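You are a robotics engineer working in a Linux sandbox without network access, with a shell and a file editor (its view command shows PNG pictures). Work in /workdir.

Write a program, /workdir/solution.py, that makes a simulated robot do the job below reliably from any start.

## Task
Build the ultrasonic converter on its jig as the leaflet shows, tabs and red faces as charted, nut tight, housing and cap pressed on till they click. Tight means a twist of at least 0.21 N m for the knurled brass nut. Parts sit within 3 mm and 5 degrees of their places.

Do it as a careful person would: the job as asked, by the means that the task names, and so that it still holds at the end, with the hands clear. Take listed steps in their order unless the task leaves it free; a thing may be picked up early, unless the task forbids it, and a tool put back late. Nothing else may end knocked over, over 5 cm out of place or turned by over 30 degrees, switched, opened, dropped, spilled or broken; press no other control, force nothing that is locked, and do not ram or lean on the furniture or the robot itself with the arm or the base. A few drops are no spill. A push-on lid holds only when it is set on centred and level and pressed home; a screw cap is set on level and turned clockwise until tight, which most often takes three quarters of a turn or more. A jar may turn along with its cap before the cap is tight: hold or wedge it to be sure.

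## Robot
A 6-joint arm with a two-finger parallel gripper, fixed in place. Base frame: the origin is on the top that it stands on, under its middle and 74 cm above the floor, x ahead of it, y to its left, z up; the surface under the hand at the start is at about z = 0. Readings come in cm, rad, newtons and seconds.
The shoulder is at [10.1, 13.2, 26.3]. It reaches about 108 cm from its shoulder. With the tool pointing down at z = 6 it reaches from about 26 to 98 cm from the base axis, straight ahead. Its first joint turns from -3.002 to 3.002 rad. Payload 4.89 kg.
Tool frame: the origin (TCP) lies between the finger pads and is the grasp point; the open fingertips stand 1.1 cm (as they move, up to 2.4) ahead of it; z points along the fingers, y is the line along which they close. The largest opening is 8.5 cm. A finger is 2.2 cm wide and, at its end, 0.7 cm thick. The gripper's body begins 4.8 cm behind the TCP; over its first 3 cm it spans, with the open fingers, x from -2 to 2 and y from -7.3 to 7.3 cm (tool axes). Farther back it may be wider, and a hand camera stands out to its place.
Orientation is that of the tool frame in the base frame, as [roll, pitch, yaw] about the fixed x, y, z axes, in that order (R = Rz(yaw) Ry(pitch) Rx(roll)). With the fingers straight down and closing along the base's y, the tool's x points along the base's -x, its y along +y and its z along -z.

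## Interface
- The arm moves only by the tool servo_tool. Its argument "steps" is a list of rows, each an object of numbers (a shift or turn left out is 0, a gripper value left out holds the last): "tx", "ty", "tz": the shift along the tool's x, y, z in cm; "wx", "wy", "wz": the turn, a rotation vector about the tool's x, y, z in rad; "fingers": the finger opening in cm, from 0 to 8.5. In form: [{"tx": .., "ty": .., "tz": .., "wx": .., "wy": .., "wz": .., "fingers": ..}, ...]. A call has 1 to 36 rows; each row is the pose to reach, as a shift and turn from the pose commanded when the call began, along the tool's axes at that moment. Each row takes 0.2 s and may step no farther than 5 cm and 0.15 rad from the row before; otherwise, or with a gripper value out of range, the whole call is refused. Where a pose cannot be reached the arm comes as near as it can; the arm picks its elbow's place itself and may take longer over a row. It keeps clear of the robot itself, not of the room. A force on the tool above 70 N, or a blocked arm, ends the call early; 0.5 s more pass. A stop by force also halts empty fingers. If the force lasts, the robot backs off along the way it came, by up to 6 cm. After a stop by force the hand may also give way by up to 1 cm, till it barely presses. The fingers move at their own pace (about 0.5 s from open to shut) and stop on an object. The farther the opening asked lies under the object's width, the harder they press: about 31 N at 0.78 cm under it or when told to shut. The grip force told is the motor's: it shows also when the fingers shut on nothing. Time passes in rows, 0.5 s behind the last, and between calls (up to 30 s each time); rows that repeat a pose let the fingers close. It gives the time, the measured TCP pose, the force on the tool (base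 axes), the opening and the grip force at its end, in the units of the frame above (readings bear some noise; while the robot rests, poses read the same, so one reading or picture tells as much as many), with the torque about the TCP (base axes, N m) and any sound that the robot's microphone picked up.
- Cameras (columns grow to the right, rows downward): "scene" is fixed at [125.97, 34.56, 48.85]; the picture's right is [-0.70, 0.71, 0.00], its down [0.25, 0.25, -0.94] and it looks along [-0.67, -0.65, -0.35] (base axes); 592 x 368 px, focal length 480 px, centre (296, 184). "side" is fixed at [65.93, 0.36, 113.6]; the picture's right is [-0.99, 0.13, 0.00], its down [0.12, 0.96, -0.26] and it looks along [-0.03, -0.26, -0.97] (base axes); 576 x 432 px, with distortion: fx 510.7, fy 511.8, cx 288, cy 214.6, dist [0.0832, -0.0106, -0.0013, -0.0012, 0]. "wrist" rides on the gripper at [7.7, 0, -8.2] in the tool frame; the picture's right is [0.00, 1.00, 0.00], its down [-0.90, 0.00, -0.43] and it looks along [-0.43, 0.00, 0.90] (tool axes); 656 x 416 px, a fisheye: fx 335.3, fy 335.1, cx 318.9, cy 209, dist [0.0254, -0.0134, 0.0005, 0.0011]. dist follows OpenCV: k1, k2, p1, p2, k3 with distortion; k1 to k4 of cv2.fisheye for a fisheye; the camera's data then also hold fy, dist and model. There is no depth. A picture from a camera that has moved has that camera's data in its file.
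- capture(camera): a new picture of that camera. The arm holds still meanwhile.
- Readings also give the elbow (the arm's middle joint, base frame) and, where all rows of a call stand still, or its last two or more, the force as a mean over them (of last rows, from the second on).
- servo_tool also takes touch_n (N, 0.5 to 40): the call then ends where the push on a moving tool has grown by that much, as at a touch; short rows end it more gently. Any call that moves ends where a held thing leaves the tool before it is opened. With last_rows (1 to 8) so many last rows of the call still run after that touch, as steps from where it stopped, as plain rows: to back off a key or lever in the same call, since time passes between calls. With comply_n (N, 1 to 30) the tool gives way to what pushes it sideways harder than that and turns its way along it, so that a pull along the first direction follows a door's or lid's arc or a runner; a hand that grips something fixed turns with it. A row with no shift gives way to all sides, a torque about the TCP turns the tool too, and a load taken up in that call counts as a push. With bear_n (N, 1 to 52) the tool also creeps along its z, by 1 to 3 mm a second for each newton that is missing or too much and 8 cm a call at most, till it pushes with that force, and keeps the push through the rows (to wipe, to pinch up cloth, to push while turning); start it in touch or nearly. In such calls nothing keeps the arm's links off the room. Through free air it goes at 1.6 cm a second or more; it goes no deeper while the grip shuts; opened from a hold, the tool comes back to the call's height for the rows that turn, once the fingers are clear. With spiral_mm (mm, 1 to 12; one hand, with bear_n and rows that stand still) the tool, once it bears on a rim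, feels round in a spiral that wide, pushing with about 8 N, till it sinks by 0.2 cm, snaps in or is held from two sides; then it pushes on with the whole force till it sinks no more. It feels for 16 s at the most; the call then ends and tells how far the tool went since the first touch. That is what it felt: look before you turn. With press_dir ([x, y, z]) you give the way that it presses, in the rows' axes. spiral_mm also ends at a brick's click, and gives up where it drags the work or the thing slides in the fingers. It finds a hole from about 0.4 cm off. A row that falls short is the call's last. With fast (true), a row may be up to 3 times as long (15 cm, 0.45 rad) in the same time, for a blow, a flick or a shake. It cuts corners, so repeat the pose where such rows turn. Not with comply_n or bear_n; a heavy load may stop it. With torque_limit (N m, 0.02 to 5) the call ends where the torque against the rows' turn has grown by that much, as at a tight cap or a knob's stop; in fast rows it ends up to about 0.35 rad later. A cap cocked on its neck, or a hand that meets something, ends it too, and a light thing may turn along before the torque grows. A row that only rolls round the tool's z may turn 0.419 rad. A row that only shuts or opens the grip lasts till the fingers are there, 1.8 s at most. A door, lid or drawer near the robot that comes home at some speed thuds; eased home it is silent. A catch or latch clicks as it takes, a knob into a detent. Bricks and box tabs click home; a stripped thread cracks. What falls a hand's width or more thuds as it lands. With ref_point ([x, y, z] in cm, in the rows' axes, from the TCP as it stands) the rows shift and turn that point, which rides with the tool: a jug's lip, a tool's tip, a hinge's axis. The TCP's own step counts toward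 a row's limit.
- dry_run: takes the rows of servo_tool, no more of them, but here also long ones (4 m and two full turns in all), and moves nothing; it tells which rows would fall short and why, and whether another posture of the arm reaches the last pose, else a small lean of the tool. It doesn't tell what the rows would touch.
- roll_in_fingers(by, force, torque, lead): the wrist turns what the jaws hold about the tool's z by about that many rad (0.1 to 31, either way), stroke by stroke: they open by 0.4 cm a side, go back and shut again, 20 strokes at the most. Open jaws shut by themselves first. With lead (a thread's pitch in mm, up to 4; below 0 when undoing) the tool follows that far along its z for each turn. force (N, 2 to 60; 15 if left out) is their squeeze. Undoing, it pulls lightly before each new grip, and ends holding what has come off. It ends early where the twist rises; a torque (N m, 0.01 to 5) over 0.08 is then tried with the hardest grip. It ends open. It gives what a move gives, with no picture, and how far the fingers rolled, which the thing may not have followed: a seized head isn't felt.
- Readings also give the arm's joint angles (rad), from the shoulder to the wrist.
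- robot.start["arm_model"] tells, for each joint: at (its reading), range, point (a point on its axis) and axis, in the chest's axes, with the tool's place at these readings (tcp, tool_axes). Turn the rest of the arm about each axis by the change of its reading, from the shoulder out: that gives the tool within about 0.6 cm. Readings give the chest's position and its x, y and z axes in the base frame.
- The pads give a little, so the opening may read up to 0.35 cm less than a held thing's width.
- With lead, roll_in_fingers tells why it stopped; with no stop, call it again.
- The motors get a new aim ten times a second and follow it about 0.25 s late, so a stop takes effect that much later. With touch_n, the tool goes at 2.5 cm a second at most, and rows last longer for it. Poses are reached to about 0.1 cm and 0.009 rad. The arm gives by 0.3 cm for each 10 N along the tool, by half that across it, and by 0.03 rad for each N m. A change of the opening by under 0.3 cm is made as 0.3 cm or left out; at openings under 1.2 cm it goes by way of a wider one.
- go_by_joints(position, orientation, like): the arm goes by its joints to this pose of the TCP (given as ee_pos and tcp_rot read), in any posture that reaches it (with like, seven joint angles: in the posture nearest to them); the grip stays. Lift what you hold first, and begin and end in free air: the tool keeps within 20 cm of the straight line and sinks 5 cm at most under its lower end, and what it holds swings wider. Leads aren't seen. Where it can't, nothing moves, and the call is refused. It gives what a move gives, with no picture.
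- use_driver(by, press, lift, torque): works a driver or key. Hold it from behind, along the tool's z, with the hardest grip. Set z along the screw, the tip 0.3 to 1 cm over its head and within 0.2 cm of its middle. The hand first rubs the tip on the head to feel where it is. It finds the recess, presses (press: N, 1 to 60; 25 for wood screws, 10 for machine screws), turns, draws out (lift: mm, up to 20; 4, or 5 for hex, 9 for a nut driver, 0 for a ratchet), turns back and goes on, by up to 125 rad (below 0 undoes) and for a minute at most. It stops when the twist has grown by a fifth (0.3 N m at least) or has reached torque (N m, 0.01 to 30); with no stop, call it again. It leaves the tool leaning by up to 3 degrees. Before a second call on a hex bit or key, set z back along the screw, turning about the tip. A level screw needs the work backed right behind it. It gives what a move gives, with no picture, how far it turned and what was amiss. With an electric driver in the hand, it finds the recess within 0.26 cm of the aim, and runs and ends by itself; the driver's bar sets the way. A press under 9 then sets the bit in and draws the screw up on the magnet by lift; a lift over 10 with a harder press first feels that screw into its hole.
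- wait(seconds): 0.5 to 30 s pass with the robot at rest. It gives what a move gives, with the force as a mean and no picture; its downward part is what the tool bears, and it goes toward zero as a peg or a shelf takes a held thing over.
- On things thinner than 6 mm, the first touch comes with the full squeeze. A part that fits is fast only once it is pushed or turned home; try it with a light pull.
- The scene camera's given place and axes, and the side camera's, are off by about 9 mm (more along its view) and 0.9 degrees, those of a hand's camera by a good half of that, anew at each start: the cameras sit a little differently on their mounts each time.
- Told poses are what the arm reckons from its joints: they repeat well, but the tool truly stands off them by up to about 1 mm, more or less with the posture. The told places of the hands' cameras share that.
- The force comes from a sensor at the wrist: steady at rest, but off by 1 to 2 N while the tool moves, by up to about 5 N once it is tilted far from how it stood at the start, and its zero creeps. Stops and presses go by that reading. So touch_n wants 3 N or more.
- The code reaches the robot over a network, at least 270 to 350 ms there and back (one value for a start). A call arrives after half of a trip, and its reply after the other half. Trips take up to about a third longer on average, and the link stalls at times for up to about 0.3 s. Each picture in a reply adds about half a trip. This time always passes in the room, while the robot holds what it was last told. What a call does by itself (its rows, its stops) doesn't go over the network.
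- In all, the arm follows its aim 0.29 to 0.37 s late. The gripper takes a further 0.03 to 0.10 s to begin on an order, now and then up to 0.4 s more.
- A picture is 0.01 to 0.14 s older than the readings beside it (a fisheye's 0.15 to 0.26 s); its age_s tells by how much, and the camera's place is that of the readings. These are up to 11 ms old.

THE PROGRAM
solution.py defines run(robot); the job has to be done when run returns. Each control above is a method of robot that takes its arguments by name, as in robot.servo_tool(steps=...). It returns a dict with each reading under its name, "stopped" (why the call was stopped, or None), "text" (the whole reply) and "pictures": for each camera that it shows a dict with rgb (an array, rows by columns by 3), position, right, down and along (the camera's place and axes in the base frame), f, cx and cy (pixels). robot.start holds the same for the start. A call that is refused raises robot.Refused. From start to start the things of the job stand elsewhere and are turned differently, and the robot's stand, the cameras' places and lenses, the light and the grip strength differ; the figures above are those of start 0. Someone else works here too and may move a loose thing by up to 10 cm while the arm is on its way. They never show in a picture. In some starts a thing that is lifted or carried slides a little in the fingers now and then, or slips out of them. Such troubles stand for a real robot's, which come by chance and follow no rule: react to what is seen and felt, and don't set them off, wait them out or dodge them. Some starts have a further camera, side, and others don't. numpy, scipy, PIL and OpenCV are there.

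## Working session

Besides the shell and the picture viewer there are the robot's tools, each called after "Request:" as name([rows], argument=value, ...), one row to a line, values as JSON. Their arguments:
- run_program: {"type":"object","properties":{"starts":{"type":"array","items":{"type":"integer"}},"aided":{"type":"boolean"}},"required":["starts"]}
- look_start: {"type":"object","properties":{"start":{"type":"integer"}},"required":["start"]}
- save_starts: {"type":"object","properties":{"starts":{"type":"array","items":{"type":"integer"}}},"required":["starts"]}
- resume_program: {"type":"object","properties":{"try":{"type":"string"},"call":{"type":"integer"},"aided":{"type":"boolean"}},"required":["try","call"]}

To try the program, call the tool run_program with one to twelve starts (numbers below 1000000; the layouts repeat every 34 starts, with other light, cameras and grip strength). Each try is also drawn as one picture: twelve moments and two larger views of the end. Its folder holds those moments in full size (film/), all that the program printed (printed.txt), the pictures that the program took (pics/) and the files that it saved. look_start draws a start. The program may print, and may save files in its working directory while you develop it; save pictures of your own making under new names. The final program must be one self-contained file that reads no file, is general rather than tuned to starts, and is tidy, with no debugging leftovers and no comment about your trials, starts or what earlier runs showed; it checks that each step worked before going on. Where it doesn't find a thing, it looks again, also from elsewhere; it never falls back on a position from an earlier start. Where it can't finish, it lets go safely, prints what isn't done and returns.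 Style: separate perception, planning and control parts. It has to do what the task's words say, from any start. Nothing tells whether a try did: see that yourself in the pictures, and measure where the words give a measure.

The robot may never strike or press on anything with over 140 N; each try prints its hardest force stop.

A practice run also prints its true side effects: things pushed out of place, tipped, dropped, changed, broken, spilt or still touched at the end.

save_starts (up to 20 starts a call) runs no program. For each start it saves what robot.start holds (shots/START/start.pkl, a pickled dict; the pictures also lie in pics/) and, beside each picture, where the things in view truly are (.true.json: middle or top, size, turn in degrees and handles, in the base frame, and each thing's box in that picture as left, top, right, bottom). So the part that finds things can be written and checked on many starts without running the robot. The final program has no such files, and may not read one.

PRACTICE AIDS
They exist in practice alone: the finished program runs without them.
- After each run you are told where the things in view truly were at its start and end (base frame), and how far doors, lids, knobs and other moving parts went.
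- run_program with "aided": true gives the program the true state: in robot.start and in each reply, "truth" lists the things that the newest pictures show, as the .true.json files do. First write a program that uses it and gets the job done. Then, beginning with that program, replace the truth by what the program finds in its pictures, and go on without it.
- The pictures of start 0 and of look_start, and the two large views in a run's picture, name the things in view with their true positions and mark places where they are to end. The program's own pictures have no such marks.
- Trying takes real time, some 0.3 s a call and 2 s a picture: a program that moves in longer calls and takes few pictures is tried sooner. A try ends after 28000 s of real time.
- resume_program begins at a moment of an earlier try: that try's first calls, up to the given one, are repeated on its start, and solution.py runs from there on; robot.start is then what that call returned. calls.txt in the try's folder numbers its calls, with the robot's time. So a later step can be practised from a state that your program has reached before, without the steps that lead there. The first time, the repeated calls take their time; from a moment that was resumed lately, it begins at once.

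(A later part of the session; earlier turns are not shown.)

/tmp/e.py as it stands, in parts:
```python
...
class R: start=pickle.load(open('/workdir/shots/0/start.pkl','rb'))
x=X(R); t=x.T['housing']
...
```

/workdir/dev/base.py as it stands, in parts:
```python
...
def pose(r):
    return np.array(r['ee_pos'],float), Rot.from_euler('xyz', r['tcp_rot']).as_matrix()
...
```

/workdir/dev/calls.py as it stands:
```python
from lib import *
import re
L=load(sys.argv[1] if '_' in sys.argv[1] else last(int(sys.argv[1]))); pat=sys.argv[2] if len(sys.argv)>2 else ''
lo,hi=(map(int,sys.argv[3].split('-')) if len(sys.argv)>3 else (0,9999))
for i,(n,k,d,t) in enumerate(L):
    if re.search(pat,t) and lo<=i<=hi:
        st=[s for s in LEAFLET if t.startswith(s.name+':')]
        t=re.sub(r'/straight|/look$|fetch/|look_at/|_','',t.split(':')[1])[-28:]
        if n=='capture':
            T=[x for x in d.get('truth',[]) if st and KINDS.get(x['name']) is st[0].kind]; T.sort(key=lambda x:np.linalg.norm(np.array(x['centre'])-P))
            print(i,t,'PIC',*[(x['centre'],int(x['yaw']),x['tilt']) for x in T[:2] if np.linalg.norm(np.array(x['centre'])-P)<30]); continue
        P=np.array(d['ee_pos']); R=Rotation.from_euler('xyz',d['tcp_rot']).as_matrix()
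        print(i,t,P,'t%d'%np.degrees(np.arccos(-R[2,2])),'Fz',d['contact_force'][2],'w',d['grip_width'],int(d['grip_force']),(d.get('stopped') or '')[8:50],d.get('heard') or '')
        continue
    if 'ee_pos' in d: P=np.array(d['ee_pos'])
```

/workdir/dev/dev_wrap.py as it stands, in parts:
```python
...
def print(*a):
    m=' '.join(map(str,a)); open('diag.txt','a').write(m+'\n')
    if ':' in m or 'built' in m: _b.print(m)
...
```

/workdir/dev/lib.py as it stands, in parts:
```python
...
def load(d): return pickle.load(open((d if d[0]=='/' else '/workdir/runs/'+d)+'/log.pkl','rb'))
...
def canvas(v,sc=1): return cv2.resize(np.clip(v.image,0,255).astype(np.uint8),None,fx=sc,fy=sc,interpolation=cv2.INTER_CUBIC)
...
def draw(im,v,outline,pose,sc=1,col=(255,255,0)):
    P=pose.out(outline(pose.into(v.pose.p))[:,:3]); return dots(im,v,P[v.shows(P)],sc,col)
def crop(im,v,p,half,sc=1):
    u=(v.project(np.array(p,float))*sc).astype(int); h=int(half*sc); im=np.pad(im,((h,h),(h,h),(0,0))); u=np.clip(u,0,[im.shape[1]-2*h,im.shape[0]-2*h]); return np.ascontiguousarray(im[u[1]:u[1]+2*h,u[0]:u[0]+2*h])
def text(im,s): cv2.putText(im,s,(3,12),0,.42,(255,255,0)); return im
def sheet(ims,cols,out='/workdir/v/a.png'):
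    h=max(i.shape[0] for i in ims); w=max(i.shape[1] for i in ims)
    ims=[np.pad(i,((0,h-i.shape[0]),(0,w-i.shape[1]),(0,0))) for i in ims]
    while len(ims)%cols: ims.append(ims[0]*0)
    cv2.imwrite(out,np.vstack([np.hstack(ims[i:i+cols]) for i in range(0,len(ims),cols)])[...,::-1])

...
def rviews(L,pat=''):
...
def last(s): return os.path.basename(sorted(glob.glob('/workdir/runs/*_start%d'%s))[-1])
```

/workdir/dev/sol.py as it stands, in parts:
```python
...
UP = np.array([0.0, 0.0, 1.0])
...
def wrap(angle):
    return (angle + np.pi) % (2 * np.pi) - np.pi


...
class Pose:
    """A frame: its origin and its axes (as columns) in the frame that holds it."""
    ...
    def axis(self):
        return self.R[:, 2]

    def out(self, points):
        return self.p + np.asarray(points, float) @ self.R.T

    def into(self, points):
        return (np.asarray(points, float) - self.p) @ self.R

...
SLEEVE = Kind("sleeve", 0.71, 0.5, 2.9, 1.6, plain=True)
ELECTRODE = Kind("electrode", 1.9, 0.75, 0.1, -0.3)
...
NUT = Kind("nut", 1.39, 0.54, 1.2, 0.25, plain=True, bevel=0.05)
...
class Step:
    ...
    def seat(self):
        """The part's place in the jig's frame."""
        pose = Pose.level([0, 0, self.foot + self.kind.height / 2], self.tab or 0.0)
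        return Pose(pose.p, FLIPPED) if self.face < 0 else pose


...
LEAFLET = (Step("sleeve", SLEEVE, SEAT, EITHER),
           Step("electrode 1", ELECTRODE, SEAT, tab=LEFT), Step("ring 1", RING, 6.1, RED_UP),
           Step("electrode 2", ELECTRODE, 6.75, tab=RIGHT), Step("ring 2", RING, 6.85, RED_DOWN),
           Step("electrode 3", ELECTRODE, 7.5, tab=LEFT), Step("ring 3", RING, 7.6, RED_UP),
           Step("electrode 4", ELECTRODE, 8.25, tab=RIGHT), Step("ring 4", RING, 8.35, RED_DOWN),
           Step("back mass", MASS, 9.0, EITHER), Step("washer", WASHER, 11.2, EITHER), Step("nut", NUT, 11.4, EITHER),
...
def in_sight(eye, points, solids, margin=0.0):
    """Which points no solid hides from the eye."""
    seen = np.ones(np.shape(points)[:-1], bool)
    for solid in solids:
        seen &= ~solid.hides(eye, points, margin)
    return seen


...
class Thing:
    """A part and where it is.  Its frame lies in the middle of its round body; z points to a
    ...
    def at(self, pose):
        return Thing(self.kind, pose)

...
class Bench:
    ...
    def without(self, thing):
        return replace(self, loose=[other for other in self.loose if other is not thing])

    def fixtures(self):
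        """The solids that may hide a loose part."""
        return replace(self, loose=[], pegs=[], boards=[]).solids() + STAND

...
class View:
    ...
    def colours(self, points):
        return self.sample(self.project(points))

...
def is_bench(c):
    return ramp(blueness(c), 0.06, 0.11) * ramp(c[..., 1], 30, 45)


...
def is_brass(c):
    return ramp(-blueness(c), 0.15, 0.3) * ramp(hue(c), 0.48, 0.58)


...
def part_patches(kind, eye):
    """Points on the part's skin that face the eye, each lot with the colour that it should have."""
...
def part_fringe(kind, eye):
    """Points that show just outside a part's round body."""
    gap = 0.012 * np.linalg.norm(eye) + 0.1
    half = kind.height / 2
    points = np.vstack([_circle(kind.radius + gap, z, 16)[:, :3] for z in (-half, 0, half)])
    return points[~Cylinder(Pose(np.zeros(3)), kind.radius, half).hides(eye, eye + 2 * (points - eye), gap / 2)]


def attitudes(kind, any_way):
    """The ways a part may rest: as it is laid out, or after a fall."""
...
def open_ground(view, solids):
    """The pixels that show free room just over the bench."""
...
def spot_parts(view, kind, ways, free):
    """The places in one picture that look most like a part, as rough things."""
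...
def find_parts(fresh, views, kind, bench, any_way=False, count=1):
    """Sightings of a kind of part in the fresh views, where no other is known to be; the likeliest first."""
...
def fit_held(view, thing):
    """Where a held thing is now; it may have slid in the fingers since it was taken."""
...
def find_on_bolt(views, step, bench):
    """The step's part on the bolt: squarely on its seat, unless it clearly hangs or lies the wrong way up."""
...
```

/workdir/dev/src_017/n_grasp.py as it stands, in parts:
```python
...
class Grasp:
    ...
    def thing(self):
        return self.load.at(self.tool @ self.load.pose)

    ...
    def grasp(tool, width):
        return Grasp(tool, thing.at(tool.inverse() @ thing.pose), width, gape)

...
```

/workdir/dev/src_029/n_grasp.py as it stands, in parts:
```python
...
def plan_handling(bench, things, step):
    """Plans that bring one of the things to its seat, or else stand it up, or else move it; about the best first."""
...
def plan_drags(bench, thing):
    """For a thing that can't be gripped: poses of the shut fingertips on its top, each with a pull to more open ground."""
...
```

View /workdir/v/a.png

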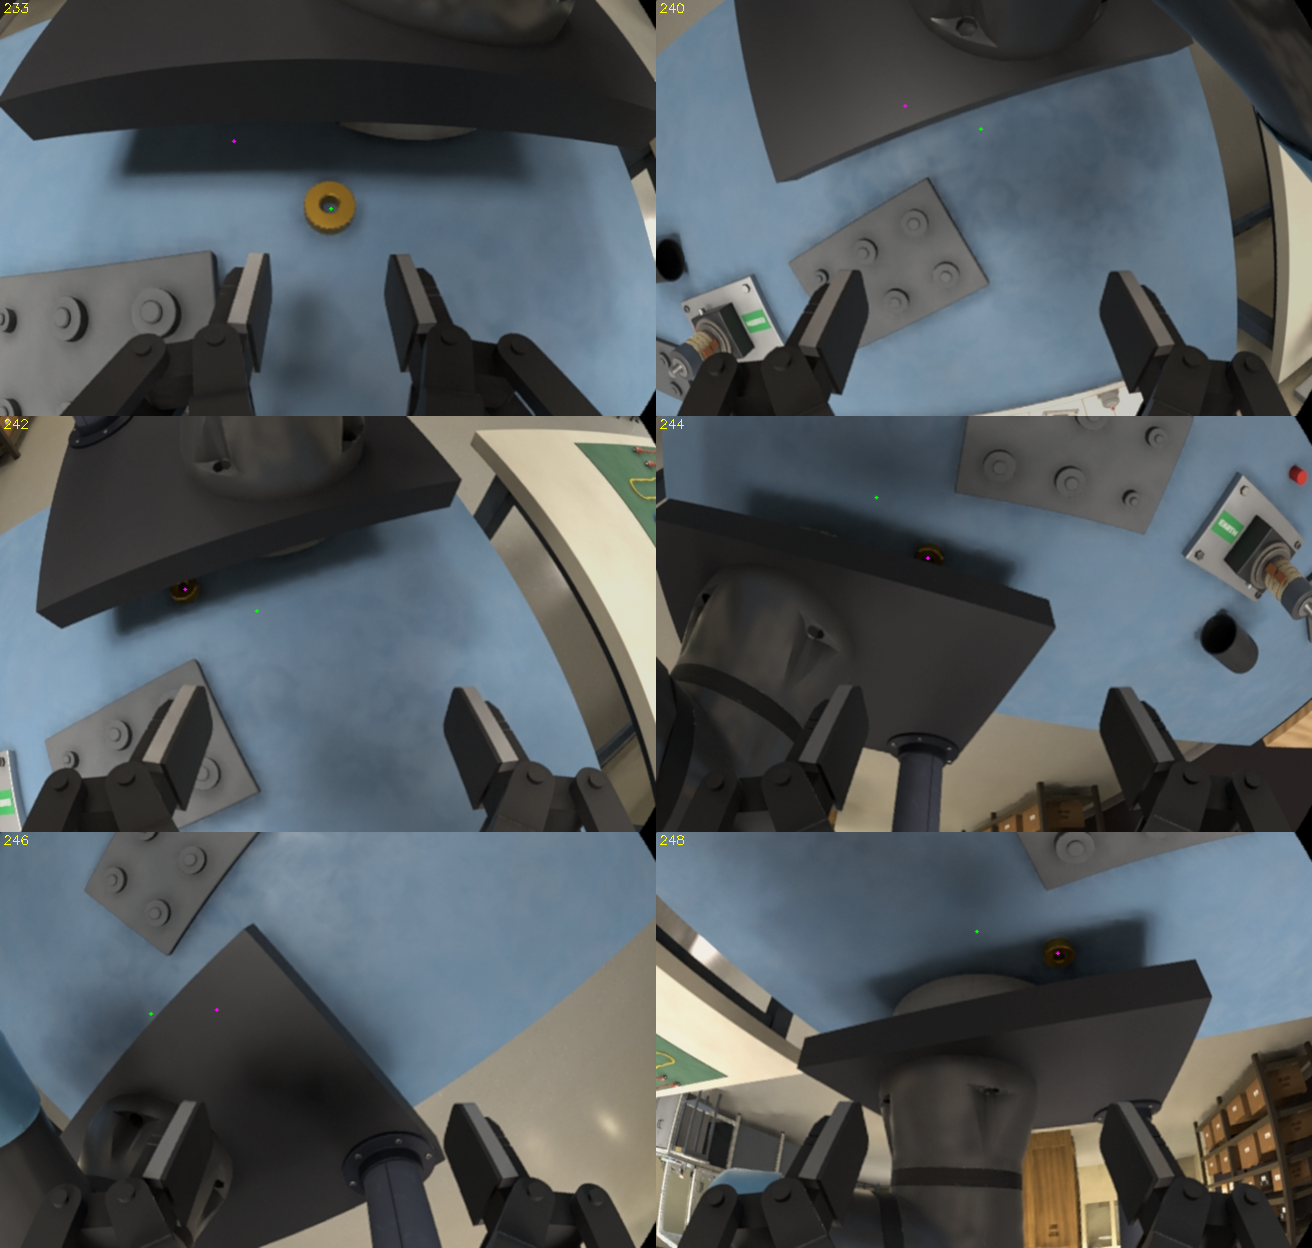

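```bash
cd /workdir/dev; export OMP_NUM_THREADS=1; cat > k2.py <<'E'
from lib import *
L=load('030_start221'); V=rviews(L,'^nut')
T=Thing(NUT,Pose(np.array([11.5,-11.6,0.6])))
for v in V[1:8]:
    b=v.bench; others=b.fixtures()
    eye=T.pose.into(v.pose.p)
    fr=T.pose.out(part_fringe(NUT,eye)); sk=T.pose.out(part_patches(NUT,eye)[0][0])
    print(v.index,'sight',in_sight(v.pose.p,T.pose.p+UP,others),in_sight(v.pose.p,sk,others).mean(),'fringe',np.median(v.colours(fr),0),is_bench(v.colours(fr)).mean(),'skin',np.median(v.colours(sk),0),is_brass(v.colours(sk)).mean())
    sp=spot_parts(v,NUT,attitudes(NUT,True),open_ground(v,others)); print('  spots',[t.pose.p for t in sp[:3]])
    S=find_parts([v],[w for w in V[1:] if w.index<=v.index],NUT,b,True); print('  ',[(s.thing.pose.p,round(s.score,2)) for s in S[:2]])
b=V[1].bench; b.loose.append(T); step=[s for s in LEAFLET if s.kind is NUT][0]
t=time.time(); P=list(islice(plan_handling(b,[T],step),5)); print(len(P),time.time()-t)
for p in P: print(p.grasp.tool.p,np.degrees(np.arccos(-p.grasp.tool.axis[2])),p.parking is not None)
D=list(islice(plan_drags(b.without(T),T),6)); print(len(D))
for tool,pull in D: print(tool.p,tool.axis,tool.R[:,0],pull)
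E
python k2.py; cat src/n_grasp.py
```

```text
240 sight False 0.0 fringe [79.96 78.   75.99] 0.0 skin [80.71 78.67 76.52] 0.0
  spots []
   []
242 sight False 0.65 fringe [26.85 30.48 33.18] 0.13578035 skin [31.58 26.68  7.9 ] 0.6787772
  spots [array([ 12.68, -11.19,   2.14]), array([ 12.89, -11.23,   2.14]), array([ 12.95, -11.14,   2.39])]
   [(array([ 11.72, -11.53,   0.96]), np.float64(0.25)), (array([ 12.02, -11.45,   1.19]), np.float64(0.07))]
244 sight False 0.55 fringe [23.96 26.81 27.88] 0.1093933 skin [27.17 25.92 11.84] 0.5817452
  spots [array([ 12.6 , -11.63,   2.14]), array([ 13.47, -11.86,   2.14]), array([ 12.76, -11.62,   2.39])]
   [(array([ 12.99, -11.67,   1.22]), np.float64(0.09)), (array([ 11.97, -11.69,   1.14]), np.float64(0.0))]
246 sight False 0.0 fringe [60.86 59.64 58.75] 0.0 skin [60.85 59.41 58.88] 0.0
  spots []
   []
248 sight True 1.0 fringe [23.2  28.4  30.35] 0.20103572 skin [33.95 25.14  5.94] 0.92535955
  spots [array([ 12.66, -11.6 ,   1.6 ]), array([ 13.37, -11.59,   2.39]), array([ 13.34, -11.68,   2.39])]
   [(array([ 11.48, -11.67,   0.6 ]), np.float64(0.23)), (array([ 12.24, -11.61,   1.39]), np.float64(0.17))]
250 sight True 0.9090909090909091 fringe [25.08 29.91 31.68] 0.20451516 skin [26.92 19.01  6.69] 0.8773318
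  spots [array([ 13.09, -12.38,   2.14]), array([ 12.68, -12.37,   2.14]), array([ 12.94, -12.39,   2.39])]
   [(array([ 11.54, -11.68,   0.6 ]), np.float64(0.26)), (array([ 11.53, -11.68,   0.6 ]), np.float64(0.26))]
252 sight False 0.0 fringe [37.59 35.98 35.06] 0.0 skin [38.37 36.34 35.02] 0.0
  spots []
   []
0 1.7224581241607666
0
# ----------------------------------------------------------------------------
# Planning: how to take a thing and where to set it
# ----------------------------------------------------------------------------

STANDOFF = 7.0      # the fingers come and go from this far back
CAMERA = np.array([7.7, 0.0, -8.2])
TILTS = np.radians([0, 10, -10, 20, -20, 30, -30, 40, -40, 50, -50, 60, -60, 70, -70])


def pointing_down(facing, tilt=0.0):
    """Tool axes with the camera towards `facing`, and the fingers swung that way by `tilt`."""
    return turn(facing * UP) @ FLIPPED @ turn([0, tilt, 0])


def backed(tool, by):
    return tool.shifted(-by * tool.axis)


def holding(load, place):
    """The tool pose that brings a held thing to a place."""
    return place @ load.pose.inverse()


@dataclass
class Grasp:
    """A way to take a thing: the tool's pose, and the thing as it will lie in the tool frame."""
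    thing: Thing
    tool: Pose
    load: Thing
    width: float
    gape: float

    @property
    def opening(self):
        return self.width + self.gape

    @property
    def way_out(self):
        """Straight up off the peg or the bolt, then back along the fingers."""
        lifted = self.tool.shifted(max(1.5, (BOLT_TOP + 1 - self.thing.foot) * self.thing.on_bolt) * UP)
        return [lifted, backed(lifted, STANDOFF - 1.5)]

    @property
    def slant(self):
        """The swing about the closing line from the tool's -z to the thing's z."""
        return float(np.arctan2(self.load.pose.axis[0], -self.load.pose.axis[2]))

    def is_like(self, other):
        return np.linalg.norm(self.tool.p - other.tool.p) < 0.5 and self.tool.angle_to(other.tool) < 0.15

    def following(self, thing):
        return replace(self, thing=thing, tool=thing.pose @ self.thing.pose.inverse() @ self.tool)


def _across_lying(thing, facing, tilt, roll):
    """The pads go as low as the ground allows, and no nearer to the foot than standing it up will.

    `roll` swings the hand round the thing's axis."""
    kind, axes = thing.kind, pointing_down(facing, tilt)
    top = -np.sign(axes[:, 2] @ thing.pose.axis) * thing.pose.axis if kind.plain and tilt else thing.pose.axis
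    corners = np.array([[x, 0, fingertip(2 * kind.radius)] for x in (-1.1, 1.1)]) @ axes.T
    along = (-0.2 if kind is HOUSING else 0.2 - kind.height / 2) - (corners @ top).min()
    depth = min((kind.radius - 0.15 - (kind.radius + 1.1) * abs(np.sin(roll))) / np.cos(roll), 1.9)
    swing = turn(roll * thing.pose.axis)
    return Pose(thing.pose.p + along * top - (depth + corners[:, 2].min()) * swing @ UP, swing @ axes)


def _round_standing(thing, facing, tilt):
    kind = thing.kind
    frame = thing.pose.R if thing.pose.axis[2] > 0 else thing.pose.R @ FLIPPED
    axes, corner = frame @ pointing_down(facing, tilt), 0.8 * np.clip(tilt / 0.8, -1, 1)
    spot = thing.pose.p + (kind.grip - kind.height / 2) * frame[:, 2]
    return Pose(spot - axes @ [-corner, 0, fingertip(2 * kind.radius)], axes)


def _by_tab(thing, facing, tilt, inset):
    """A flat electrode can't be pinched off the ground, but the edges of its tab can."""
    axes = thing.pose.R @ pointing_down(facing, tilt)
    spot = thing.pose.out([TAB[0] - inset, 0, 0.2 + 1.1 * abs(np.sin(tilt))])
    return Pose(spot - axes @ [0, 0, fingertip(2 * TAB[1])], axes)


def _by_lowered_tab(thing, facing, tilt, aside, depth):
    """Upside down, the tab is taken from beside the disc's edge, or by its bend from just short of it."""
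    axes = thing.pose.R @ FLIPPED @ pointing_down(facing, tilt)
    tip = [-np.cos(facing) * aside, 0, fingertip(2 * TAB[1]) - depth]
    return Pose(thing.pose.out([ELECTRODE.radius, 0, 0]) - axes @ tip, axes)


def _off_the_ground(tool, openings, others):
    """The tool pose, raised between its pads till the fingers clear the bench, the boards and the plate."""
    slabs = [solid for solid in others if solid.pose.p[2] < BOARD[2] and isinstance(solid, Box)]
    gap = min(nearest(slabs, tool.out(finger_points(round(opening, 1)))) for opening in openings)
    way = UP - tool.R[2, 1] * tool.R[:, 1]
    return tool.shifted(max(0.0, 0.1 - gap) * way / max(way[2], 0.3))


def _pads_hold(grasp):
    """Whether enough of the thing's flank lies between the pads; of an electrode, its tab's edge but not its disc."""
    kind = grasp.load.kind

    def length_held(start, end, margin):
        points = grasp.load.pose.out(np.linspace(start, end, 21))
        inside = (np.abs(points[:, 0]) < 1.1 - 2 * margin) & (points[:, 2] < fingertip(grasp.width) - margin)
        return inside.mean() * np.linalg.norm(end - start)

    if kind is not ELECTRODE:
        return length_held(-kind.height / 2 * UP, kind.height / 2 * UP, 0.05) >= min(0.25 * kind.height, 1.0)
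    edge, bend = np.array([kind.radius - 0.07, 0, 0]), np.array([TAB[0], 0, 0])
    return (length_held(edge, bend, 0.05) + length_held(bend, bend + TAB[2] * UP, 0.05) >= 0.4
            and not length_held(-edge, edge, -0.03))


def _raw_grasps(thing, tilt, roll, gape, others):
    """With a roll, the pads meet an electrode askew and set it straight as they shut."""
    width = 2 * (TAB[1] if thing.kind is ELECTRODE else thing.kind.radius)
    if thing.kind is ELECTRODE and thing.pose.axis[2] > 0:
        insets = (-0.15, 0.65) if roll else (-0.15,)
        tools = [_by_tab(thing, facing, tilt, inset) for facing in (np.pi, 0) for inset in insets]
    elif thing.kind is ELECTRODE:
        tools = [_by_lowered_tab(thing, facing, tilt, *reach) for facing in (np.pi, 0) for reach in ((1.2, 1.0), (0.3, -0.08))]
    elif thing.lying:
        tools = [_across_lying(thing, bearing(thing.pose.axis) + way, tilt, roll) for way in (0, np.pi)]
    else:
        tools = [_round_standing(thing, facing, tilt) for facing in np.radians(np.arange(0, 360, 15))]
    tip = Pose(fingertip(width) * UP)
    skew = tip @ Pose(np.zeros(3), turn([roll * (thing.kind is ELECTRODE), 0, 0])) @ tip.inverse()
    tools = [_off_the_ground(tool @ skew, (width, width + gape), others) for tool in tools]
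    return filter(_pads_hold, (Grasp(thing.at(thing.pose), tool, thing.at(skew @ tool.inverse() @ thing.pose), width, gape)
                               for tool in tools))


def find_grasps(bench, thing, wanted, rolls=(0.0,)):
    """The wanted ways to take a thing, about the best first; they are worked out as they are asked for."""
    others = bench.solids()
    for gape in (1.5, 0.7):
        for lean in np.unique(np.abs(TILTS)):
            found = []
            tilts = TILTS[np.abs(TILTS) == lean]
            for grasp in (g for tilt in tilts for roll in rolls for g in _raw_grasps(thing, tilt, roll, gape, others)):
                tool = grasp.tool
                stations = [tool, backed(tool, 3), backed(tool, STANDOFF), *grasp.way_out]
                if (wanted(grasp) and all(joints_for(pose) is not None for pose in stations)
                        and finger_room(tool, grasp.opening, thing.solids()) > 0.05
                        and finger_room(tool, grasp.width, others) > 0.03
                        and all(has_room(pose, grasp.opening, others, 0.05) for pose in stations)):
                    found.append(grasp)
            yield from sorted(found, key=lambda g: _awkwardness(g, others))


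def _awkwardness(grasp, others):
    joints = joints_for(grasp.tool)
    fingers = grasp.tool.out(finger_points(round(grasp.opening, 1)))
    beside = min(solid.distance(fingers).min() for solid in others)
    cost = 3 * max(0, 1.0 - beside) + max(0, 4 - arm_room(joints, others)) + 0.1 * abs(joints[5])
    cost += 0.5 * (grasp.tool.R[2, 0] < -0.1) + 5 * abs(grasp.tool.R[2, 1])
    return cost + 2 * (grasp.load.kind is ELECTRODE and grasp.load.pose.p[0] < 0)


def hover_rise(step):
    """How far over its seat a part is clear of the bolt, or the cap of the connector."""
    top = STEPS[0][1] + HOUSING.height + CONNECTOR[1] if step.kind is CAP else BOLT_TOP
    return top + 1.0 - step.foot


def release_gap(grasp, place):
    """How far over its seat a thing is let go, so that the fingertips stay above what is there."""
    tips = holding(grasp.load, place).out(grid([-1.1, 1.1], [0], fingertip(grasp.width)))
    return max(0.0, place.p[2] - grasp.load.kind.height / 2 + 0.12 - tips[:, 2].min())


def plan_fitting(bench, grasp, step):
    """A pose of the part on its seat, in the jig's frame, for which the hand has room all the way down."""
    solids, options = bench.solids(), []
    face = FLIPPED if step.face == EITHER and abs(grasp.slant) > np.pi / 2 else np.eye(3)
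    for yaw in np.radians(np.arange(0, 360, 15)) if step.tab is None else [0]:
        seat = Pose(step.seat.p, turn(yaw * UP) @ step.seat.R @ face)
        tool = holding(grasp.load, bench.jig @ seat).shifted(release_gap(grasp, seat) * UP)
        if all(has_room(tool.shifted(f * hover_rise(step) * UP), grasp.opening, solids, 0.02) for f in (0, 0.5, 1.2)):
            joints, across = joints_for(tool), abs(tool.R[:, 1] @ bench.jig.R[:, 0])
            options.append((3 * across + 0.3 * abs(joints[5]) + abs(joints[4] - np.pi / 2), seat))
    return min(options, key=lambda o: o[0])[1] if options else None


def upright_tilt(grasp, step):
    """The tool's tilt when it holds the thing the right way up."""
    turns = [0, np.pi] if step.face == EITHER else [0 if step.face > 0 else np.pi]
    return min((wrap(grasp.slant + t) for t in turns), key=abs)


def fits_on(step, grasp, slack=0.0):
    """Whether the grasp will do at the jig; what is screwed or pressed on is held from straight above."""
    return abs(upright_tilt(grasp, step)) < slack + (0.03 if step.kind in FASTENED else 0.55)


def righting_leans(step, thing):
    """The leans at which to let a thing go so that it ends upright or, if upside down, at least on its side.

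    Short of its tipping lean it falls on its foot by itself."""
    kind = thing.kind
    if thing.is_way_up(step):
        return [0.0]
    if thing.lying:
        return [0.0] + [0.5 * kind.tipping] * (kind.height < 2 * kind.radius)
    return [0.85 * kind.tipping] * (kind.height < 1) + [np.pi / 2] * (kind.height > 0.5)


def righting_tilts(step, lean, steepest, grasp):
    """The tool tilts at which the held thing has this lean."""
    return [tilt for tilt in wrap(upright_tilt(grasp, step) + np.unique([lean, -lean])) if -0.8 < tilt < steepest]


def level_tilts(thing, grasp):
    """The least tool tilt at which the thing would be set down squarely, about the way up that it is."""
    quarters = round(np.arccos(np.clip(thing.pose.axis[2], -1, 1)) / (np.pi / 2))
    if thing.kind is ELECTRODE and quarters:
        return [np.arcsin(grasp.tool.R[2, 0])]
    return [min((wrap(grasp.slant + way * quarters * np.pi / 2) for way in (1, -1)), key=abs)]


def free_spots(bench):
    """Spots on the bench with room round them and for the arm, about the handiest first."""
    solids, given = bench.solids(), []
    spots = bench.jig.out(grid(np.arange(-39, 40, 3), np.arange(-21, 10, 3), 0.0))
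    gaps = np.min([solid.distance(spots + UP) for solid in solids + STAND], 0)
    strain = np.abs(np.linalg.norm(spots[:, :2] - SHOULDER[:2], axis=1) - 58) + 30 * ramp(spots[:, 0], 15, -5)
    costs = 0.1 * strain + 0.03 * np.linalg.norm(spots - bench.jig.p, axis=1) + np.maximum(0, 10 - gaps)
    for spot in spots[np.argsort(costs)]:
        over = Pose(spot + 6 * UP, pointing_down(bearing(SHOULDER - spot)))
        if all(level_gap(spot, other) > 5 for other in given) and has_room(over, 0.0, solids, 1.0, 2.0):
            given.append(spot)
            yield spot


def fitting_grasps(bench, thing, step):
    """The ways to take a thing with which it can go straight to its seat."""
    return (grasp for grasp in find_grasps(bench, thing, partial(fits_on, step)) if plan_fitting(bench, grasp, step))


def _parkings_at(spot, grasp, tilts, solids):
    """The ways to set a held thing on a spot with the tool at one of these tilts, the handiest first."""
    options = []
    for tilt in tilts:
        for facing in np.radians(np.arange(0, 360, 20)):
            parked = grasp.load.at(Pose(spot, pointing_down(facing, tilt) @ grasp.load.pose.R))
            parked = parked.at(parked.pose.shifted(-parked.foot * UP))
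            tool = holding(grasp.load, parked.pose)
            if joints_for(tool) is None:
                continue
            drop = max(0.0, 0.1 - finger_room(tool, grasp.width, []))
            stations = [pose.shifted(drop * UP) for pose in (tool, tool.shifted(3 * UP), backed(tool, STANDOFF))]
            if (drop < 0.8 and nearest(solids, parked.points + UP) > 0.9
                    and all(has_room(pose, grasp.opening, solids, 0.05) for pose in stations)):
                joints = joints_for(stations[0])
                cost = abs(joints[4] - np.pi / 2) + 0.2 * abs(joints[5]) + max(0, 5 - arm_room(joints, solids))
                options.append((cost, parked))
    return [parked for _, parked in sorted(options, key=lambda o: o[0])]


def _is_handy(bench, thing, step):
    """Whether a thing that rests so can be brought to its seat, or at least stood up."""
    if thing.is_way_up(step):
        return any(fitting_grasps(bench, thing, step))
    return any(find_grasps(bench, thing, partial(righting_tilts, step, righting_leans(step, thing)[-1], 1.15)))


def find_parkings(bench, grasp, tilts, step):
    """Poses in which to set a held thing down, with the tool at one of these tilts, so that it is better to take."""
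    def options(spot):
        found = _parkings_at(spot, grasp, tilts, bench.solids())
        return found if found and (found[0].lying or found[0].kind is ELECTRODE) else found[:1]

    for parked in islice((parked for spot in islice(free_spots(bench), 12) for parked in options(spot)), 60):
        topples = 0.1 < parked.lean < 0.9 * parked.kind.tipping and parked.pose.axis[2] * step.face >= 0
        if topples or _is_handy(bench, parked, step):
            yield parked.pose


@dataclass
class Plan:
    """Take a thing and bring it to its seat; or, given a rule for the tool's tilts, park it for a better grasp."""
    thing: Thing
    grasp: Grasp
    parking: callable = None


def plan_handling(bench, things, step):
    """Plans that bring one of the things to its seat, or else stand it up, or else move it; about the best first."""
    rests = [bench.without(thing) for thing in things]
    for thing, rest in zip(things, rests):
        yield from (Plan(thing, grasp) for grasp in islice(fitting_grasps(rest, thing, step), 6))
    for thing, rest in zip(things, rests):
        stages = [(partial(righting_tilts, step, lean, steepest), [0.0])
                  for lean in righting_leans(step, thing) for steepest in (1.1, 1.32)]
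        rolls = (0.05, 0.2, 0.35) if thing.kind is ELECTRODE else (0.2, 0.35, 0.5) if thing.lying else ()
        stages += [(partial(level_tilts, thing), sorted({roll, -roll})) for roll in (0.0, *rolls)]
        for tilts, rolls in stages:
            parks = {}
            for grasp in islice(find_grasps(rest, thing, tilts, rolls), 30):
                hold = round(grasp.slant, 1), grasp.gape
                if hold not in parks and len(parks) < 4:
                    parks[hold] = any(find_parkings(rest, grasp, tilts(grasp), step))
                if parks.get(hold):
                    yield Plan(thing, grasp, tilts)


def plan_drags(bench, thing):
    """For a thing that can't be gripped: poses of the shut fingertips on its top, each with a pull to more open ground."""
    solids, goal = bench.solids() + STAND, next(free_spots(bench), bench.jig.p)
    body = thing.points + 0.3 * UP

    def cost(pull):
        gaps = [min(solid.distance(body + f * pull).min() for solid in solids) for f in (0.15, 0.4, 0.7, 1.0)]
        return 0.15 * level_gap(thing.pose.p + pull, goal) - min(gaps[-1], 3) - 10 * min(0, *gaps)

    top = thing.pose.p + min(thing.pose.p[2] - thing.foot, thing.kind.height / 2 / max(np.cos(thing.lean), 0.1)) * UP
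    for pull in sorted(4.0 * heading(np.arange(16) * np.pi / 8), key=cost)[:3]:
        for tilt in TILTS[:11]:
            for facing in bearing(pull) + np.pi / 6 * np.array([0, 6, 1, 7, -1, 5, 2, 8, -2, 4, 3, 9]):
                axes = pointing_down(facing, tilt)
                tool = Pose(top - axes @ [-1.1 * np.sign(tilt), 0, fingertip(0)], axes)
                stations = [pose.shifted(f * pull) for pose in (tool, backed(tool, STANDOFF)) for f in (0, 0.5, 1)]
                if all(has_room(pose, 0.0, bench.solids(), 0.03) for pose in stations):
                    yield tool, pull


def find_viewpoints(bench, joints, target, distance, tilts, facings=None, opening=8.5, sight=0.26):
    """Tool poses from which the hand camera has a clear view of a point, the handiest first.

    The first of the tilts is the one wished for.  The point is to show `sight` rad from the tool's z, towards the fingers."""
    solids, screens, found = bench.solids(), replace(bench, jig=None, built=[]).fixtures(), []
    for tilt in tilts:
        for facing in np.radians(np.arange(0, 360, 20)) if facings is None else facings:
            axes = pointing_down(facing, tilt)
            eye = target - distance * axes @ [-np.sin(sight), 0, np.cos(sight)]
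            tool = Pose(eye - axes @ CAMERA, axes)
            if has_room(tool, opening, solids, 2.0, 2.0) and in_sight(eye, target + UP, screens, 0.5):
                found.append((4 * abs(tilt - tilts[0]) + 0.4 * np.abs(joints_for(tool) - joints).sum(), tool))
    return [tool for _, tool in sorted(found, key=lambda f: f[0])]
```

```bash
cd /workdir/dev; export OMP_NUM_THREADS=1; cat > k3.py <<'E'
from lib import *
for s in sys.argv[1:]:
    L=load(last(int(s))); V=rviews(L)
    out=[]
    for step in LEAFLET:
        if step.kind is not ELECTRODE: continue
        W=[v for v in V if v.tag.startswith(step.name+':') and '_inspect' in v.tag]
        # last inspection group
        g=[W[-1]]
        for v in W[-2::-1]:
            if g[0].index-v.index<=3: g.insert(0,v)
            else: break
        b=g[-1].bench; sg=find_on_bolt(g,step,b); seat=b.jig@step.seat
        out.append('%s n%d %.1f (%.2f)'%(step.name[-1],len(g),np.degrees(wrap(sg.thing.pose.yaw-seat.yaw)),sg.score))
    print(s,'jig %.1f'%np.degrees(b.jig.yaw),out); del L,V
E
python k3.py 216 217 218 219 220 221 222 223 224 225 226 227
```

```text
216 jig -179.9 ['1 n2 0.8 (0.45)', '2 n3 0.0 (0.58)', '3 n2 -2.0 (0.47)', '4 n2 -0.1 (0.69)']
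217 jig -89.8 ['1 n2 -1.0 (0.87)', '2 n2 -1.3 (0.59)', '3 n2 -0.2 (0.82)', '4 n2 -2.2 (0.61)']
218 jig -90.1 ['1 n2 -0.6 (0.77)', '2 n2 0.1 (0.54)', '3 n2 0.1 (0.82)', '4 n2 0.9 (0.68)']
219 jig -179.8 ['1 n2 -2.2 (0.38)', '2 n2 -0.7 (0.55)', '3 n2 1.1 (0.60)', '4 n2 -1.7 (0.58)']
220 jig 0.0 ['1 n2 -0.8 (0.83)', '2 n2 1.2 (0.56)', '3 n2 -0.5 (0.50)', '4 n2 0.6 (0.68)']
221 jig -90.2 ['1 n2 2.4 (0.84)', '2 n2 -1.6 (0.51)', '3 n2 -1.2 (0.81)', '4 n2 1.7 (0.54)']
222 jig 179.7 ['1 n2 -0.8 (0.43)', '2 n2 -2.5 (0.37)', '3 n3 -1.9 (0.66)', '4 n2 0.7 (0.57)']
223 jig -90.1 ['1 n4 -2.9 (0.84)', '2 n3 0.1 (0.67)', '3 n2 0.7 (0.82)', '4 n2 -1.2 (0.55)']
224 jig -90.2 ['1 n2 2.6 (0.75)', '2 n2 2.3 (0.71)', '3 n2 -1.2 (0.82)', '4 n2 0.9 (0.69)']
225 jig -90.0 ['1 n2 2.9 (0.86)', '2 n2 -1.4 (0.46)', '3 n2 -0.4 (0.84)', '4 n2 0.1 (0.50)']
226 jig -135.2 ['1 n3 0.4 (0.57)', '2 n2 0.7 (0.43)', '3 n2 -0.2 (0.64)', '4 n2 1.0 (0.55)']
227 jig -90.2 ['1 n2 -1.7 (0.86)', '2 n3 0.2 (0.70)', '3 n2 -0.8 (0.82)', '4 n2 0.8 (0.61)']
```

```bash
cd /workdir/dev; export OMP_NUM_THREADS=1; python calls.py 030_start218 '^sleeve' | cut -c1-130 | grep -v "feeldown/shift" | head -90
```

```text
28 bring/travel [ 31.72 -32.52  13.24] t0 Fz 0.3 w 2.92 0  
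29 bring/isthere PIC
30 bring/take/reachin [ 31.71 -32.53   8.54] t0 Fz 0.1 w 2.92 0  
31 bring/take/reachin [ 31.8  -32.59   5.98] t0 Fz 0.1 w 2.92 0  
32 bring/take/grip/fingers [ 31.8  -32.59   6.  ] t0 Fz 0.4 w 1.36 26  
33 bring/take [ 31.79 -32.58  13.05] t0 Fz -0.4 w 1.36 26  
34 bring/aim/travel [ 27.43 -49.09  19.52] t0 Fz -0.3 w 1.36 27  
35 bring/aim [ 27.51 -49.03  17.95] t0 Fz 0.3 w 1.36 27  
36 bring/aim/checkload PIC
37 bring/stack/threadon [ 27.3  -49.21  17.01] t2 Fz 0.5 w 1.36 27  
38 ring/stack/threadon/feeldown [ 27.3  -49.15  16.84] t2 Fz -0.3 w 1.36 26 in row 6: the force on the tool changed by 
40 ring/stack/threadon/feeldown [ 27.45 -49.27  17.12] t2 Fz 0.3 w 1.36 27  
41 ring/stack/threadon/feeldown [ 27.5  -49.23  16.97] t2 Fz 0.2 w 1.36 27 in row 6: the force on the tool changed by 
42 bring/shift [ 27.46 -49.31  17.99] t2 Fz -0.1 w 1.36 27  
43 bring/checkload PIC
44 bring/aim/travel [ 27.43 -49.28  19.04] t2 Fz -0.3 w 1.36 27  
45 bring/aim [ 27.43 -49.29  17.61] t2 Fz 0.1 w 1.36 26  
46 bring/aim/checkload PIC
47 bring/stack/threadon [ 27.38 -49.22  16.92] t2 Fz 0.6 w 1.36 27  
48 ring/stack/threadon/feeldown [ 27.37 -49.2   16.89] t2 Fz -0.1 w 1.36 26 in row 5: the force on the tool changed by 
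49 bring/shift [ 27.37 -49.2   17.93] t2 Fz -0.1 w 1.36 27  
50 bring/checkload PIC
51 bring/park/travel [ 12.55 -55.31   6.52] t0 Fz 0.4 w 1.36 27  
52 bring/park/checkload PIC
53 bring/park [ 12.62 -55.29   4.32] t1 Fz 0.7 w 1.36 27  
54 bring/park/lower/shift [ 12.63 -55.3    4.01] t1 Fz 0.3 w 1.36 27 in row 8: the force on the tool changed by 
55 bring/park/lower/shift [ 12.64 -55.3    4.08] t1 Fz 0.2 w 1.36 26  
56 ing/park/lower/letgo/fingers [ 12.65 -55.3    4.07] t1 Fz 0.1 w 2.88 0  
57 bring/park/lower [ 12.7  -55.51  11.1 ] t2 Fz -0.4 w 2.92 0  
58 bring/travel [ 12.53 -54.99  10.97] t0 Fz -0.3 w 2.88 0  
59 bring/isthere PIC
60 bring/take/reachin [ 12.47 -55.17   6.57] t0 Fz 0.4 w 2.88 0  
61 bring/take/reachin [ 12.46 -55.16   4.03] t0 Fz 0.7 w 2.88 0  
62 bring/take/grip/fingers [ 12.46 -55.17   4.05] t0 Fz 0.8 w 1.4 26  
63 bring/take [ 12.64 -55.17  11.  ] t0 Fz -0.2 w 1.4 26  
64 bring/aim/travel [ 27.44 -48.97  19.56] t0 Fz -0.3 w 1.4 26  
65 bring/aim [ 27.42 -49.13  17.99] t0 Fz 0.1 w 1.4 26  
66 bring/aim/checkload PIC
67 bring/aim [ 27.46 -48.7   18.32] t2 Fz -0.1 w 1.4 25  
68 bring/aim/checkload PIC
69 bring/stack/threadon [ 27.47 -48.71  17.56] t2 Fz -0.1 w 1.4 26  
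70 ring/stack/threadon/feeldown [ 27.45 -48.8   16.82] t2 Fz 0.8 w 1.4 26  
71 ring/stack/threadon/feeldown [ 27.48 -48.89  10.34] t2 Fz 2.1 w 1.4 26  
72 bring/stack/letgo/fingers [ 27.48 -48.9   10.32] t2 Fz 0.3 w 2.92 0  
73 inspect/shift [ 27.46 -48.73  17.41] t2 Fz -0.3 w 2.92 0  
74 inspect PIC
75 inspect/travel [ 27.45 -47.38  20.05] t17 Fz -0.7 w 8.52 0  
76 inspect/look PIC
```

```bash
cd /workdir/dev; export OMP_NUM_THREADS=1; ls /workdir/runs | cut -c1-3 | uniq -c | tail -12 | tr '\n' ' '; cat > k4.py <<'E'
from lib import *
import re
out={}
for d in sorted(glob.glob('/workdir/runs/*/log.pkl')):
    run=d.split('/')[-2]
    if run[:3] not in sys.argv[1:]: continue
    L=load(run); idx=[i for i,x in enumerate(L) if x[3].startswith('sleeve:')]
    if not idx: continue
    L=L[:idx[-1]+1]
    # keep only sleeve captures
    L=[(n,k,(d if (t.startswith('sleeve:') and n=='capture' and 'check_load' in t) else {a:b for a,b in d.items() if a not in('pictures','state')}),t) if n!='capture' or (t.startswith('sleeve:') and 'check_load' in t) else ('skip',{}, {},t) for n,k,d,t in L]
    out[run]=L
pickle.dump(out,open('sleeves.pkl','wb')); print(len(out))
E
python k4.py 017 018 019 020 021 022 023 024 025 026 027 028 029 030; ls -la sleeves.pkl; sed -n 1,130p src/b_sizes.py
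```

```text
      1 019       6 020      10 021       3 022       1 023       1 024       3 025       2 026      12 027       1 028       1 029      12 030 52
-rw-r--r-- 1 agent agent 54046101 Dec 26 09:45 sleeves.pkl
# ----------------------------------------------------------------------------
# The things
# ----------------------------------------------------------------------------

# The jig: plate, labels and block as half sizes and height; the round steps of
# the front mass as radius and height.
PLATE = (7.9, 5.4, 1.2)
LABEL = (3.6, 7.6, 1.3)
BLOCK = (3.25, 3.25, 4.17)
STEPS = ((3.0, 4.8), (2.55, 5.2), (1.89, 6.0))
SCREW = (6.8, 4.3, 0.55, 1.6)   # the heads in the plate's corners: x, y, radius, height
SEAT = STEPS[-1][1]
BOLT_RADIUS, BOLT_TIP_RADIUS, BOLT_TOP = 0.485, 0.39, 13.01

BOARD = (9.2, 6.2, 1.05)    # half length, half width, height
PEG_LEVEL = 2.0             # the parts on a board rest this high
TAB = (2.4, 0.5, 1.2)       # an electrode's tab: reach, half width, height
CONNECTOR = (0.54, 1.3)     # on the housing: radius, length
FLANGE = (0.97, 0.1)        # round the connector: radius, height
RING_FACE = (0.88, 1.79)    # the painted band on a ring
CARD = (21.0, 26.5, 0.47)   # leaflet and chart: half width, height, lean


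@dataclass(frozen=True)
class Kind:
    """A round part.  `grip` is the height of the fingertips over its foot when it is held.

    A plain one looks the same either way up; a closed one has no hole in its top."""
    name: str
    radius: float
    bore: float
    height: float
    grip: float
    plain: bool = False
    closed: bool = False
    bevel: float = 0.0

    @property
    def tipping(self):
        """The lean beyond which it falls on its side."""
        return float(np.arctan2(self.radius, self.height / 2))


SLEEVE = Kind("sleeve", 0.71, 0.5, 2.9, 1.6, plain=True)
ELECTRODE = Kind("electrode", 1.9, 0.75, 0.1, -0.3)
RING = Kind("piezo ring", 1.9, 0.75, 0.65, 0.05)
MASS = Kind("back mass", 1.9, 0.55, 2.2, 0.5, plain=True, bevel=0.08)
WASHER = Kind("washer", 1.2, 0.55, 0.25, -0.25, plain=True)
NUT = Kind("nut", 1.39, 0.54, 1.2, 0.25, plain=True, bevel=0.05)
HOUSING = Kind("housing", 2.85, 2.6, 9.0, 5.4, closed=True, bevel=0.2)
CAP = Kind("cap", 0.89, 0.6, 1.55, 0.4, closed=True, bevel=0.1)
ON_PEGS = (SLEEVE, ELECTRODE, RING, WASHER)
FASTENED = (NUT, HOUSING, CAP)
FLIPPED = np.diag([1.0, -1.0, -1.0])


@dataclass(frozen=True)
class Step:
    """A step of the leaflet: the height of the part's foot, and how the chart has it turned."""
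    name: str
    kind: Kind
    foot: float
    face: int = 1
    tab: float = None

    @property
    def seat(self):
        """The part's place in the jig's frame."""
        pose = Pose.level([0, 0, self.foot + self.kind.height / 2], self.tab or 0.0)
        return Pose(pose.p, FLIPPED) if self.face < 0 else pose


TAB_LEAD = 0.012    # tightening the nut drags the tabs clockwise, so they are set this much the other way
LEFT, RIGHT = np.pi + TAB_LEAD, TAB_LEAD
RED_UP, RED_DOWN, EITHER = 1, -1, 0
LEAFLET = (Step("sleeve", SLEEVE, SEAT, EITHER),
           Step("electrode 1", ELECTRODE, SEAT, tab=LEFT), Step("ring 1", RING, 6.1, RED_UP),
           Step("electrode 2", ELECTRODE, 6.75, tab=RIGHT), Step("ring 2", RING, 6.85, RED_DOWN),
           Step("electrode 3", ELECTRODE, 7.5, tab=LEFT), Step("ring 3", RING, 7.6, RED_UP),
           Step("electrode 4", ELECTRODE, 8.25, tab=RIGHT), Step("ring 4", RING, 8.35, RED_DOWN),
           Step("back mass", MASS, 9.0, EITHER), Step("washer", WASHER, 11.2, EITHER), Step("nut", NUT, 11.4, EITHER),
           Step("housing", HOUSING, STEPS[0][1]), Step("cap", CAP, 14.0))


@dataclass
class Box:
    pose: Pose
    half: np.ndarray

    @staticmethod
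    def between(frame, low, high):
        low, high = np.array(low, float), np.array(high, float)
        return Box(frame @ Pose((low + high) / 2), (high - low) / 2)

    def distance(self, points):
        return _outside(np.abs(self.pose.into(points)) - self.half)

    def hides(self, eye, points, margin=0.0):
        return crosses_box(self.pose.into(eye), self.pose.into(points), -self.half - margin, self.half + margin)


@dataclass
class Cylinder:
    pose: Pose
    radius: float
    half: float

    @staticmethod
    def between(frame, radius, low, high):
        return Cylinder(frame @ Pose((low + high) / 2 * UP), radius, (high - low) / 2)

    def distance(self, points):
        local = self.pose.into(points)
        return _outside(np.stack([np.hypot(local[..., 0], local[..., 1]) - self.radius,
                                  np.abs(local[..., 2]) - self.half], -1))

    def hides(self, eye, points, margin=0.0):
        start = self.pose.into(eye)
        step = self.pose.into(points) - start
        a = (step[..., :2] ** 2).sum(-1) + 1e-12
        b = step[..., :2] @ start[:2] / a
        root = np.sqrt(np.maximum(b * b - (start[:2] @ start[:2] - (self.radius + margin) ** 2) / a, 0))
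        rate = np.where(np.abs(step[..., 2]) < 1e-9, 1e-9, step[..., 2])
        middle, half = -start[2] / rate, (self.half + margin) / np.abs(rate)
        enter, leave = np.maximum(-b - root, middle - half), np.minimum(-b + root, middle + half)
        return (enter < leave) & (enter < 1) & (leave > 0)


def crosses_box(start, ends, low, high):
    """Whether the lines from one point to many others pass through a box."""
```

```bash
cd /workdir/dev; export OMP_NUM_THREADS=1; cat > k5.py <<'E'
from lib import *
D=pickle.load(open('sleeves.pkl','rb')); ims=[]; cases=[]
for run,L in D.items():
    V=rviews(L,'^sleeve.*check_load')
    if not V: continue
    v=V[0]
    if v.grasp is None or '_aim' not in v.tag: continue
    nom=v.grasp.load.at(v.hand@v.grasp.load.pose); f=fit_held(v,nom)
    d=v.hand.R.T@(f.pose.out(-1.45*UP*np.sign(f.pose.axis[2]))-nom.pose.out(-1.45*UP*np.sign(nom.pose.axis[2]))); a=np.degrees(v.hand.R.T@np.cross(nom.pose.axis,f.pose.axis))
    n=sum('feel_down' in t for _,_,_,t in L)
    print(run,'foot shift',d,'turn',a,'feel',n,'looks',len(V))
    if np.linalg.norm(d)>0.13 or np.abs(a).max()>1:
        im=canvas(v,4); draw(im,v,partial(part_outline,SLEEVE),nom.pose,4,(0,255,0)); draw(im,v,partial(part_outline,SLEEVE),f.pose,4,(255,0,0)); ims.append(text(crop(im,v,nom.pose.p,50,4),run))
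sheet(ims,3)
E
python k5.py
```

```text
017_start13 foot shift [-0.19  0.11  0.42] turn [ 0.26  2.13 -0.01] feel 2 looks 1
017_start14 foot shift [ 0.02  0.16 -0.  ] turn [-0.18  0.29 -0.  ] feel 2 looks 1
017_start15 foot shift [-0.01  0.01 -0.  ] turn [-0.17  0.08 -0.  ] feel 2 looks 1
017_start17 foot shift [-0.11 -0.07 -0.01] turn [0.33 0.93 0.  ] feel 2 looks 1
017_start18 foot shift [-0.01 -0.07 -0.01] turn [-0.2   0.98 -0.01] feel 2 looks 1
017_start20 foot shift [-0.17  0.02  0.35] turn [-0.05  1.23  0.  ] feel 2 looks 1
017_start22 foot shift [-0.01 -0.03 -0.  ] turn [-0.03 -0.53  0.  ] feel 2 looks 1
017_start23 foot shift [-0.21 -0.06  0.36] turn [0.56 1.06 0.  ] feel 2 looks 1
017_start24 foot shift [-0.21  0.01  0.39] turn [0.7  1.52 0.  ] feel 2 looks 1
017_start26 foot shift [-0.   -0.06 -0.01] turn [0.29 0.16 0.  ] feel 2 looks 1
017_start30 foot shift [-0.11  0.08 -0.01] turn [0.09 1.24 0.  ] feel 2 looks 1
017_start33 foot shift [ 0.03 -0.04  0.  ] turn [0.16 0.12 0.  ] feel 2 looks 1
021_start18 foot shift [-0.23 -0.07  0.44] turn [-0.45  0.13  0.  ] feel 6 looks 1
021_start24 foot shift [-0.22  0.03  0.36] turn [0.35 0.15 0.  ] feel 2 looks 1
021_start26 foot shift [ 0.03 -0.08 -0.  ] turn [ 0.25 -0.33 -0.  ] feel 2 looks 1
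021_start29 foot shift [ 0.1   0.05 -0.  ] turn [-0.19  2.04  0.  ] feel 2 looks 1
021_start30 foot shift [-0.11  0.06 -0.01] turn [-0.15  1.   -0.01] feel 2 looks 1
021_start31 foot shift [ 0.06  0.07 -0.  ] turn [-0.2   0.42 -0.  ] feel 2 looks 1
021_start32 foot shift [-0.2   0.01  0.31] turn [0.92 1.54 0.  ] feel 14 looks 2
021_start39 foot shift [-0.03  0.05  0.  ] turn [ 0.06 -0.31 -0.  ] feel 2 looks 1
021_start43 foot shift [-0.01  0.04 -0.01] turn [0.02 1.54 0.  ] feel 2 looks 1
021_start51 foot shift [-0.09 -0.07  0.  ] turn [ 0.43 -0.69 -0.  ] feel 2 looks 1
027_start102 foot shift [-0.02 -0.13 -0.  ] turn [0.63 0.1  0.  ] feel 2 looks 1
027_start103 foot shift [-0.17  0.02  0.31] turn [ 0.42 -0.09  0.  ] feel 2 looks 1
027_start104 foot shift [-0.24  0.    0.43] turn [ 1.18  1.75 -0.01] feel 27 looks 2
027_start105 foot shift [-0.    0.08  0.01] turn [-0.13  0.24  0.  ] feel 2 looks 1
027_start106 foot shift [-0.04 -0.03 -0.01] turn [ 0.17 -0.21 -0.  ] feel 2 looks 1
027_start107 foot shift [-0.01 -0.   -0.  ] turn [0.09 0.15 0.  ] feel 2 looks 1
027_start108 foot shift [-0.18  0.11  0.41] turn [0.44 0.62 0.  ] feel 2 looks 1
027_start109 foot shift [-0.08 -0.01 -0.01] turn [0.21 0.37 0.  ] feel 2 looks 1
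027_start110 foot shift [ 0.   -0.07 -0.  ] turn [0.18 0.83 0.  ] feel 2 looks 1
027_start111 foot shift [-0.28  0.06  0.52] turn [0.7  2.41 0.  ] feel 20 looks 2
027_start112 foot shift [-0.02  0.08  0.  ] turn [-0.07  0.98  0.  ] feel 2 looks 1
027_start113 foot shift [-0.05  0.08  0.  ] turn [-0.12 -0.83 -0.01] feel 2 looks 1
030_start216 foot shift [-0.18  0.02  0.29] turn [0.15 1.33 0.01] feel 2 looks 1
030_start217 foot shift [-0.18  0.06  0.4 ] turn [ 0.76  3.54 -0.01] feel 32 looks 2
030_start218 foot shift [ 0.11 -0.08 -0.29] turn [ 2.06 -0.56  0.  ] feel 7 looks 7
030_start219 foot shift [ 0.03 -0.06  0.  ] turn [-0.47 -0.25  0.  ] feel 2 looks 1
030_start220 foot shift [-0.06 -0.09  0.08] turn [ 0.18 -0.27  0.03] feel 2 looks 1
030_start221 foot shift [ 0.01 -0.05 -0.  ] turn [ 0.42  1.46 -0.  ] feel 2 looks 1
030_start222 foot shift [-0.1   0.06 -0.01] turn [ 0.11  0.92 -0.  ] feel 2 looks 1
030_start223 foot shift [ 0.    0.04 -0.  ] turn [ 0.16  0.43 -0.  ] feel 2 looks 1
030_start224 foot shift [ 0.   -0.04 -0.01] turn [ 0.23  1.27 -0.  ] feel 2 looks 1
030_start225 foot shift [-0.23 -0.09  0.37] turn [0.72 2.65 0.  ] feel 14 looks 2
030_start226 foot shift [-0.04 -0.02  0.  ] turn [-0.13  0.25 -0.  ] feel 2 looks 1
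030_start227 foot shift [-0.04 -0.09 -0.01] turn [ 0.17  0.25 -0.  ] feel 2 looks 1
```

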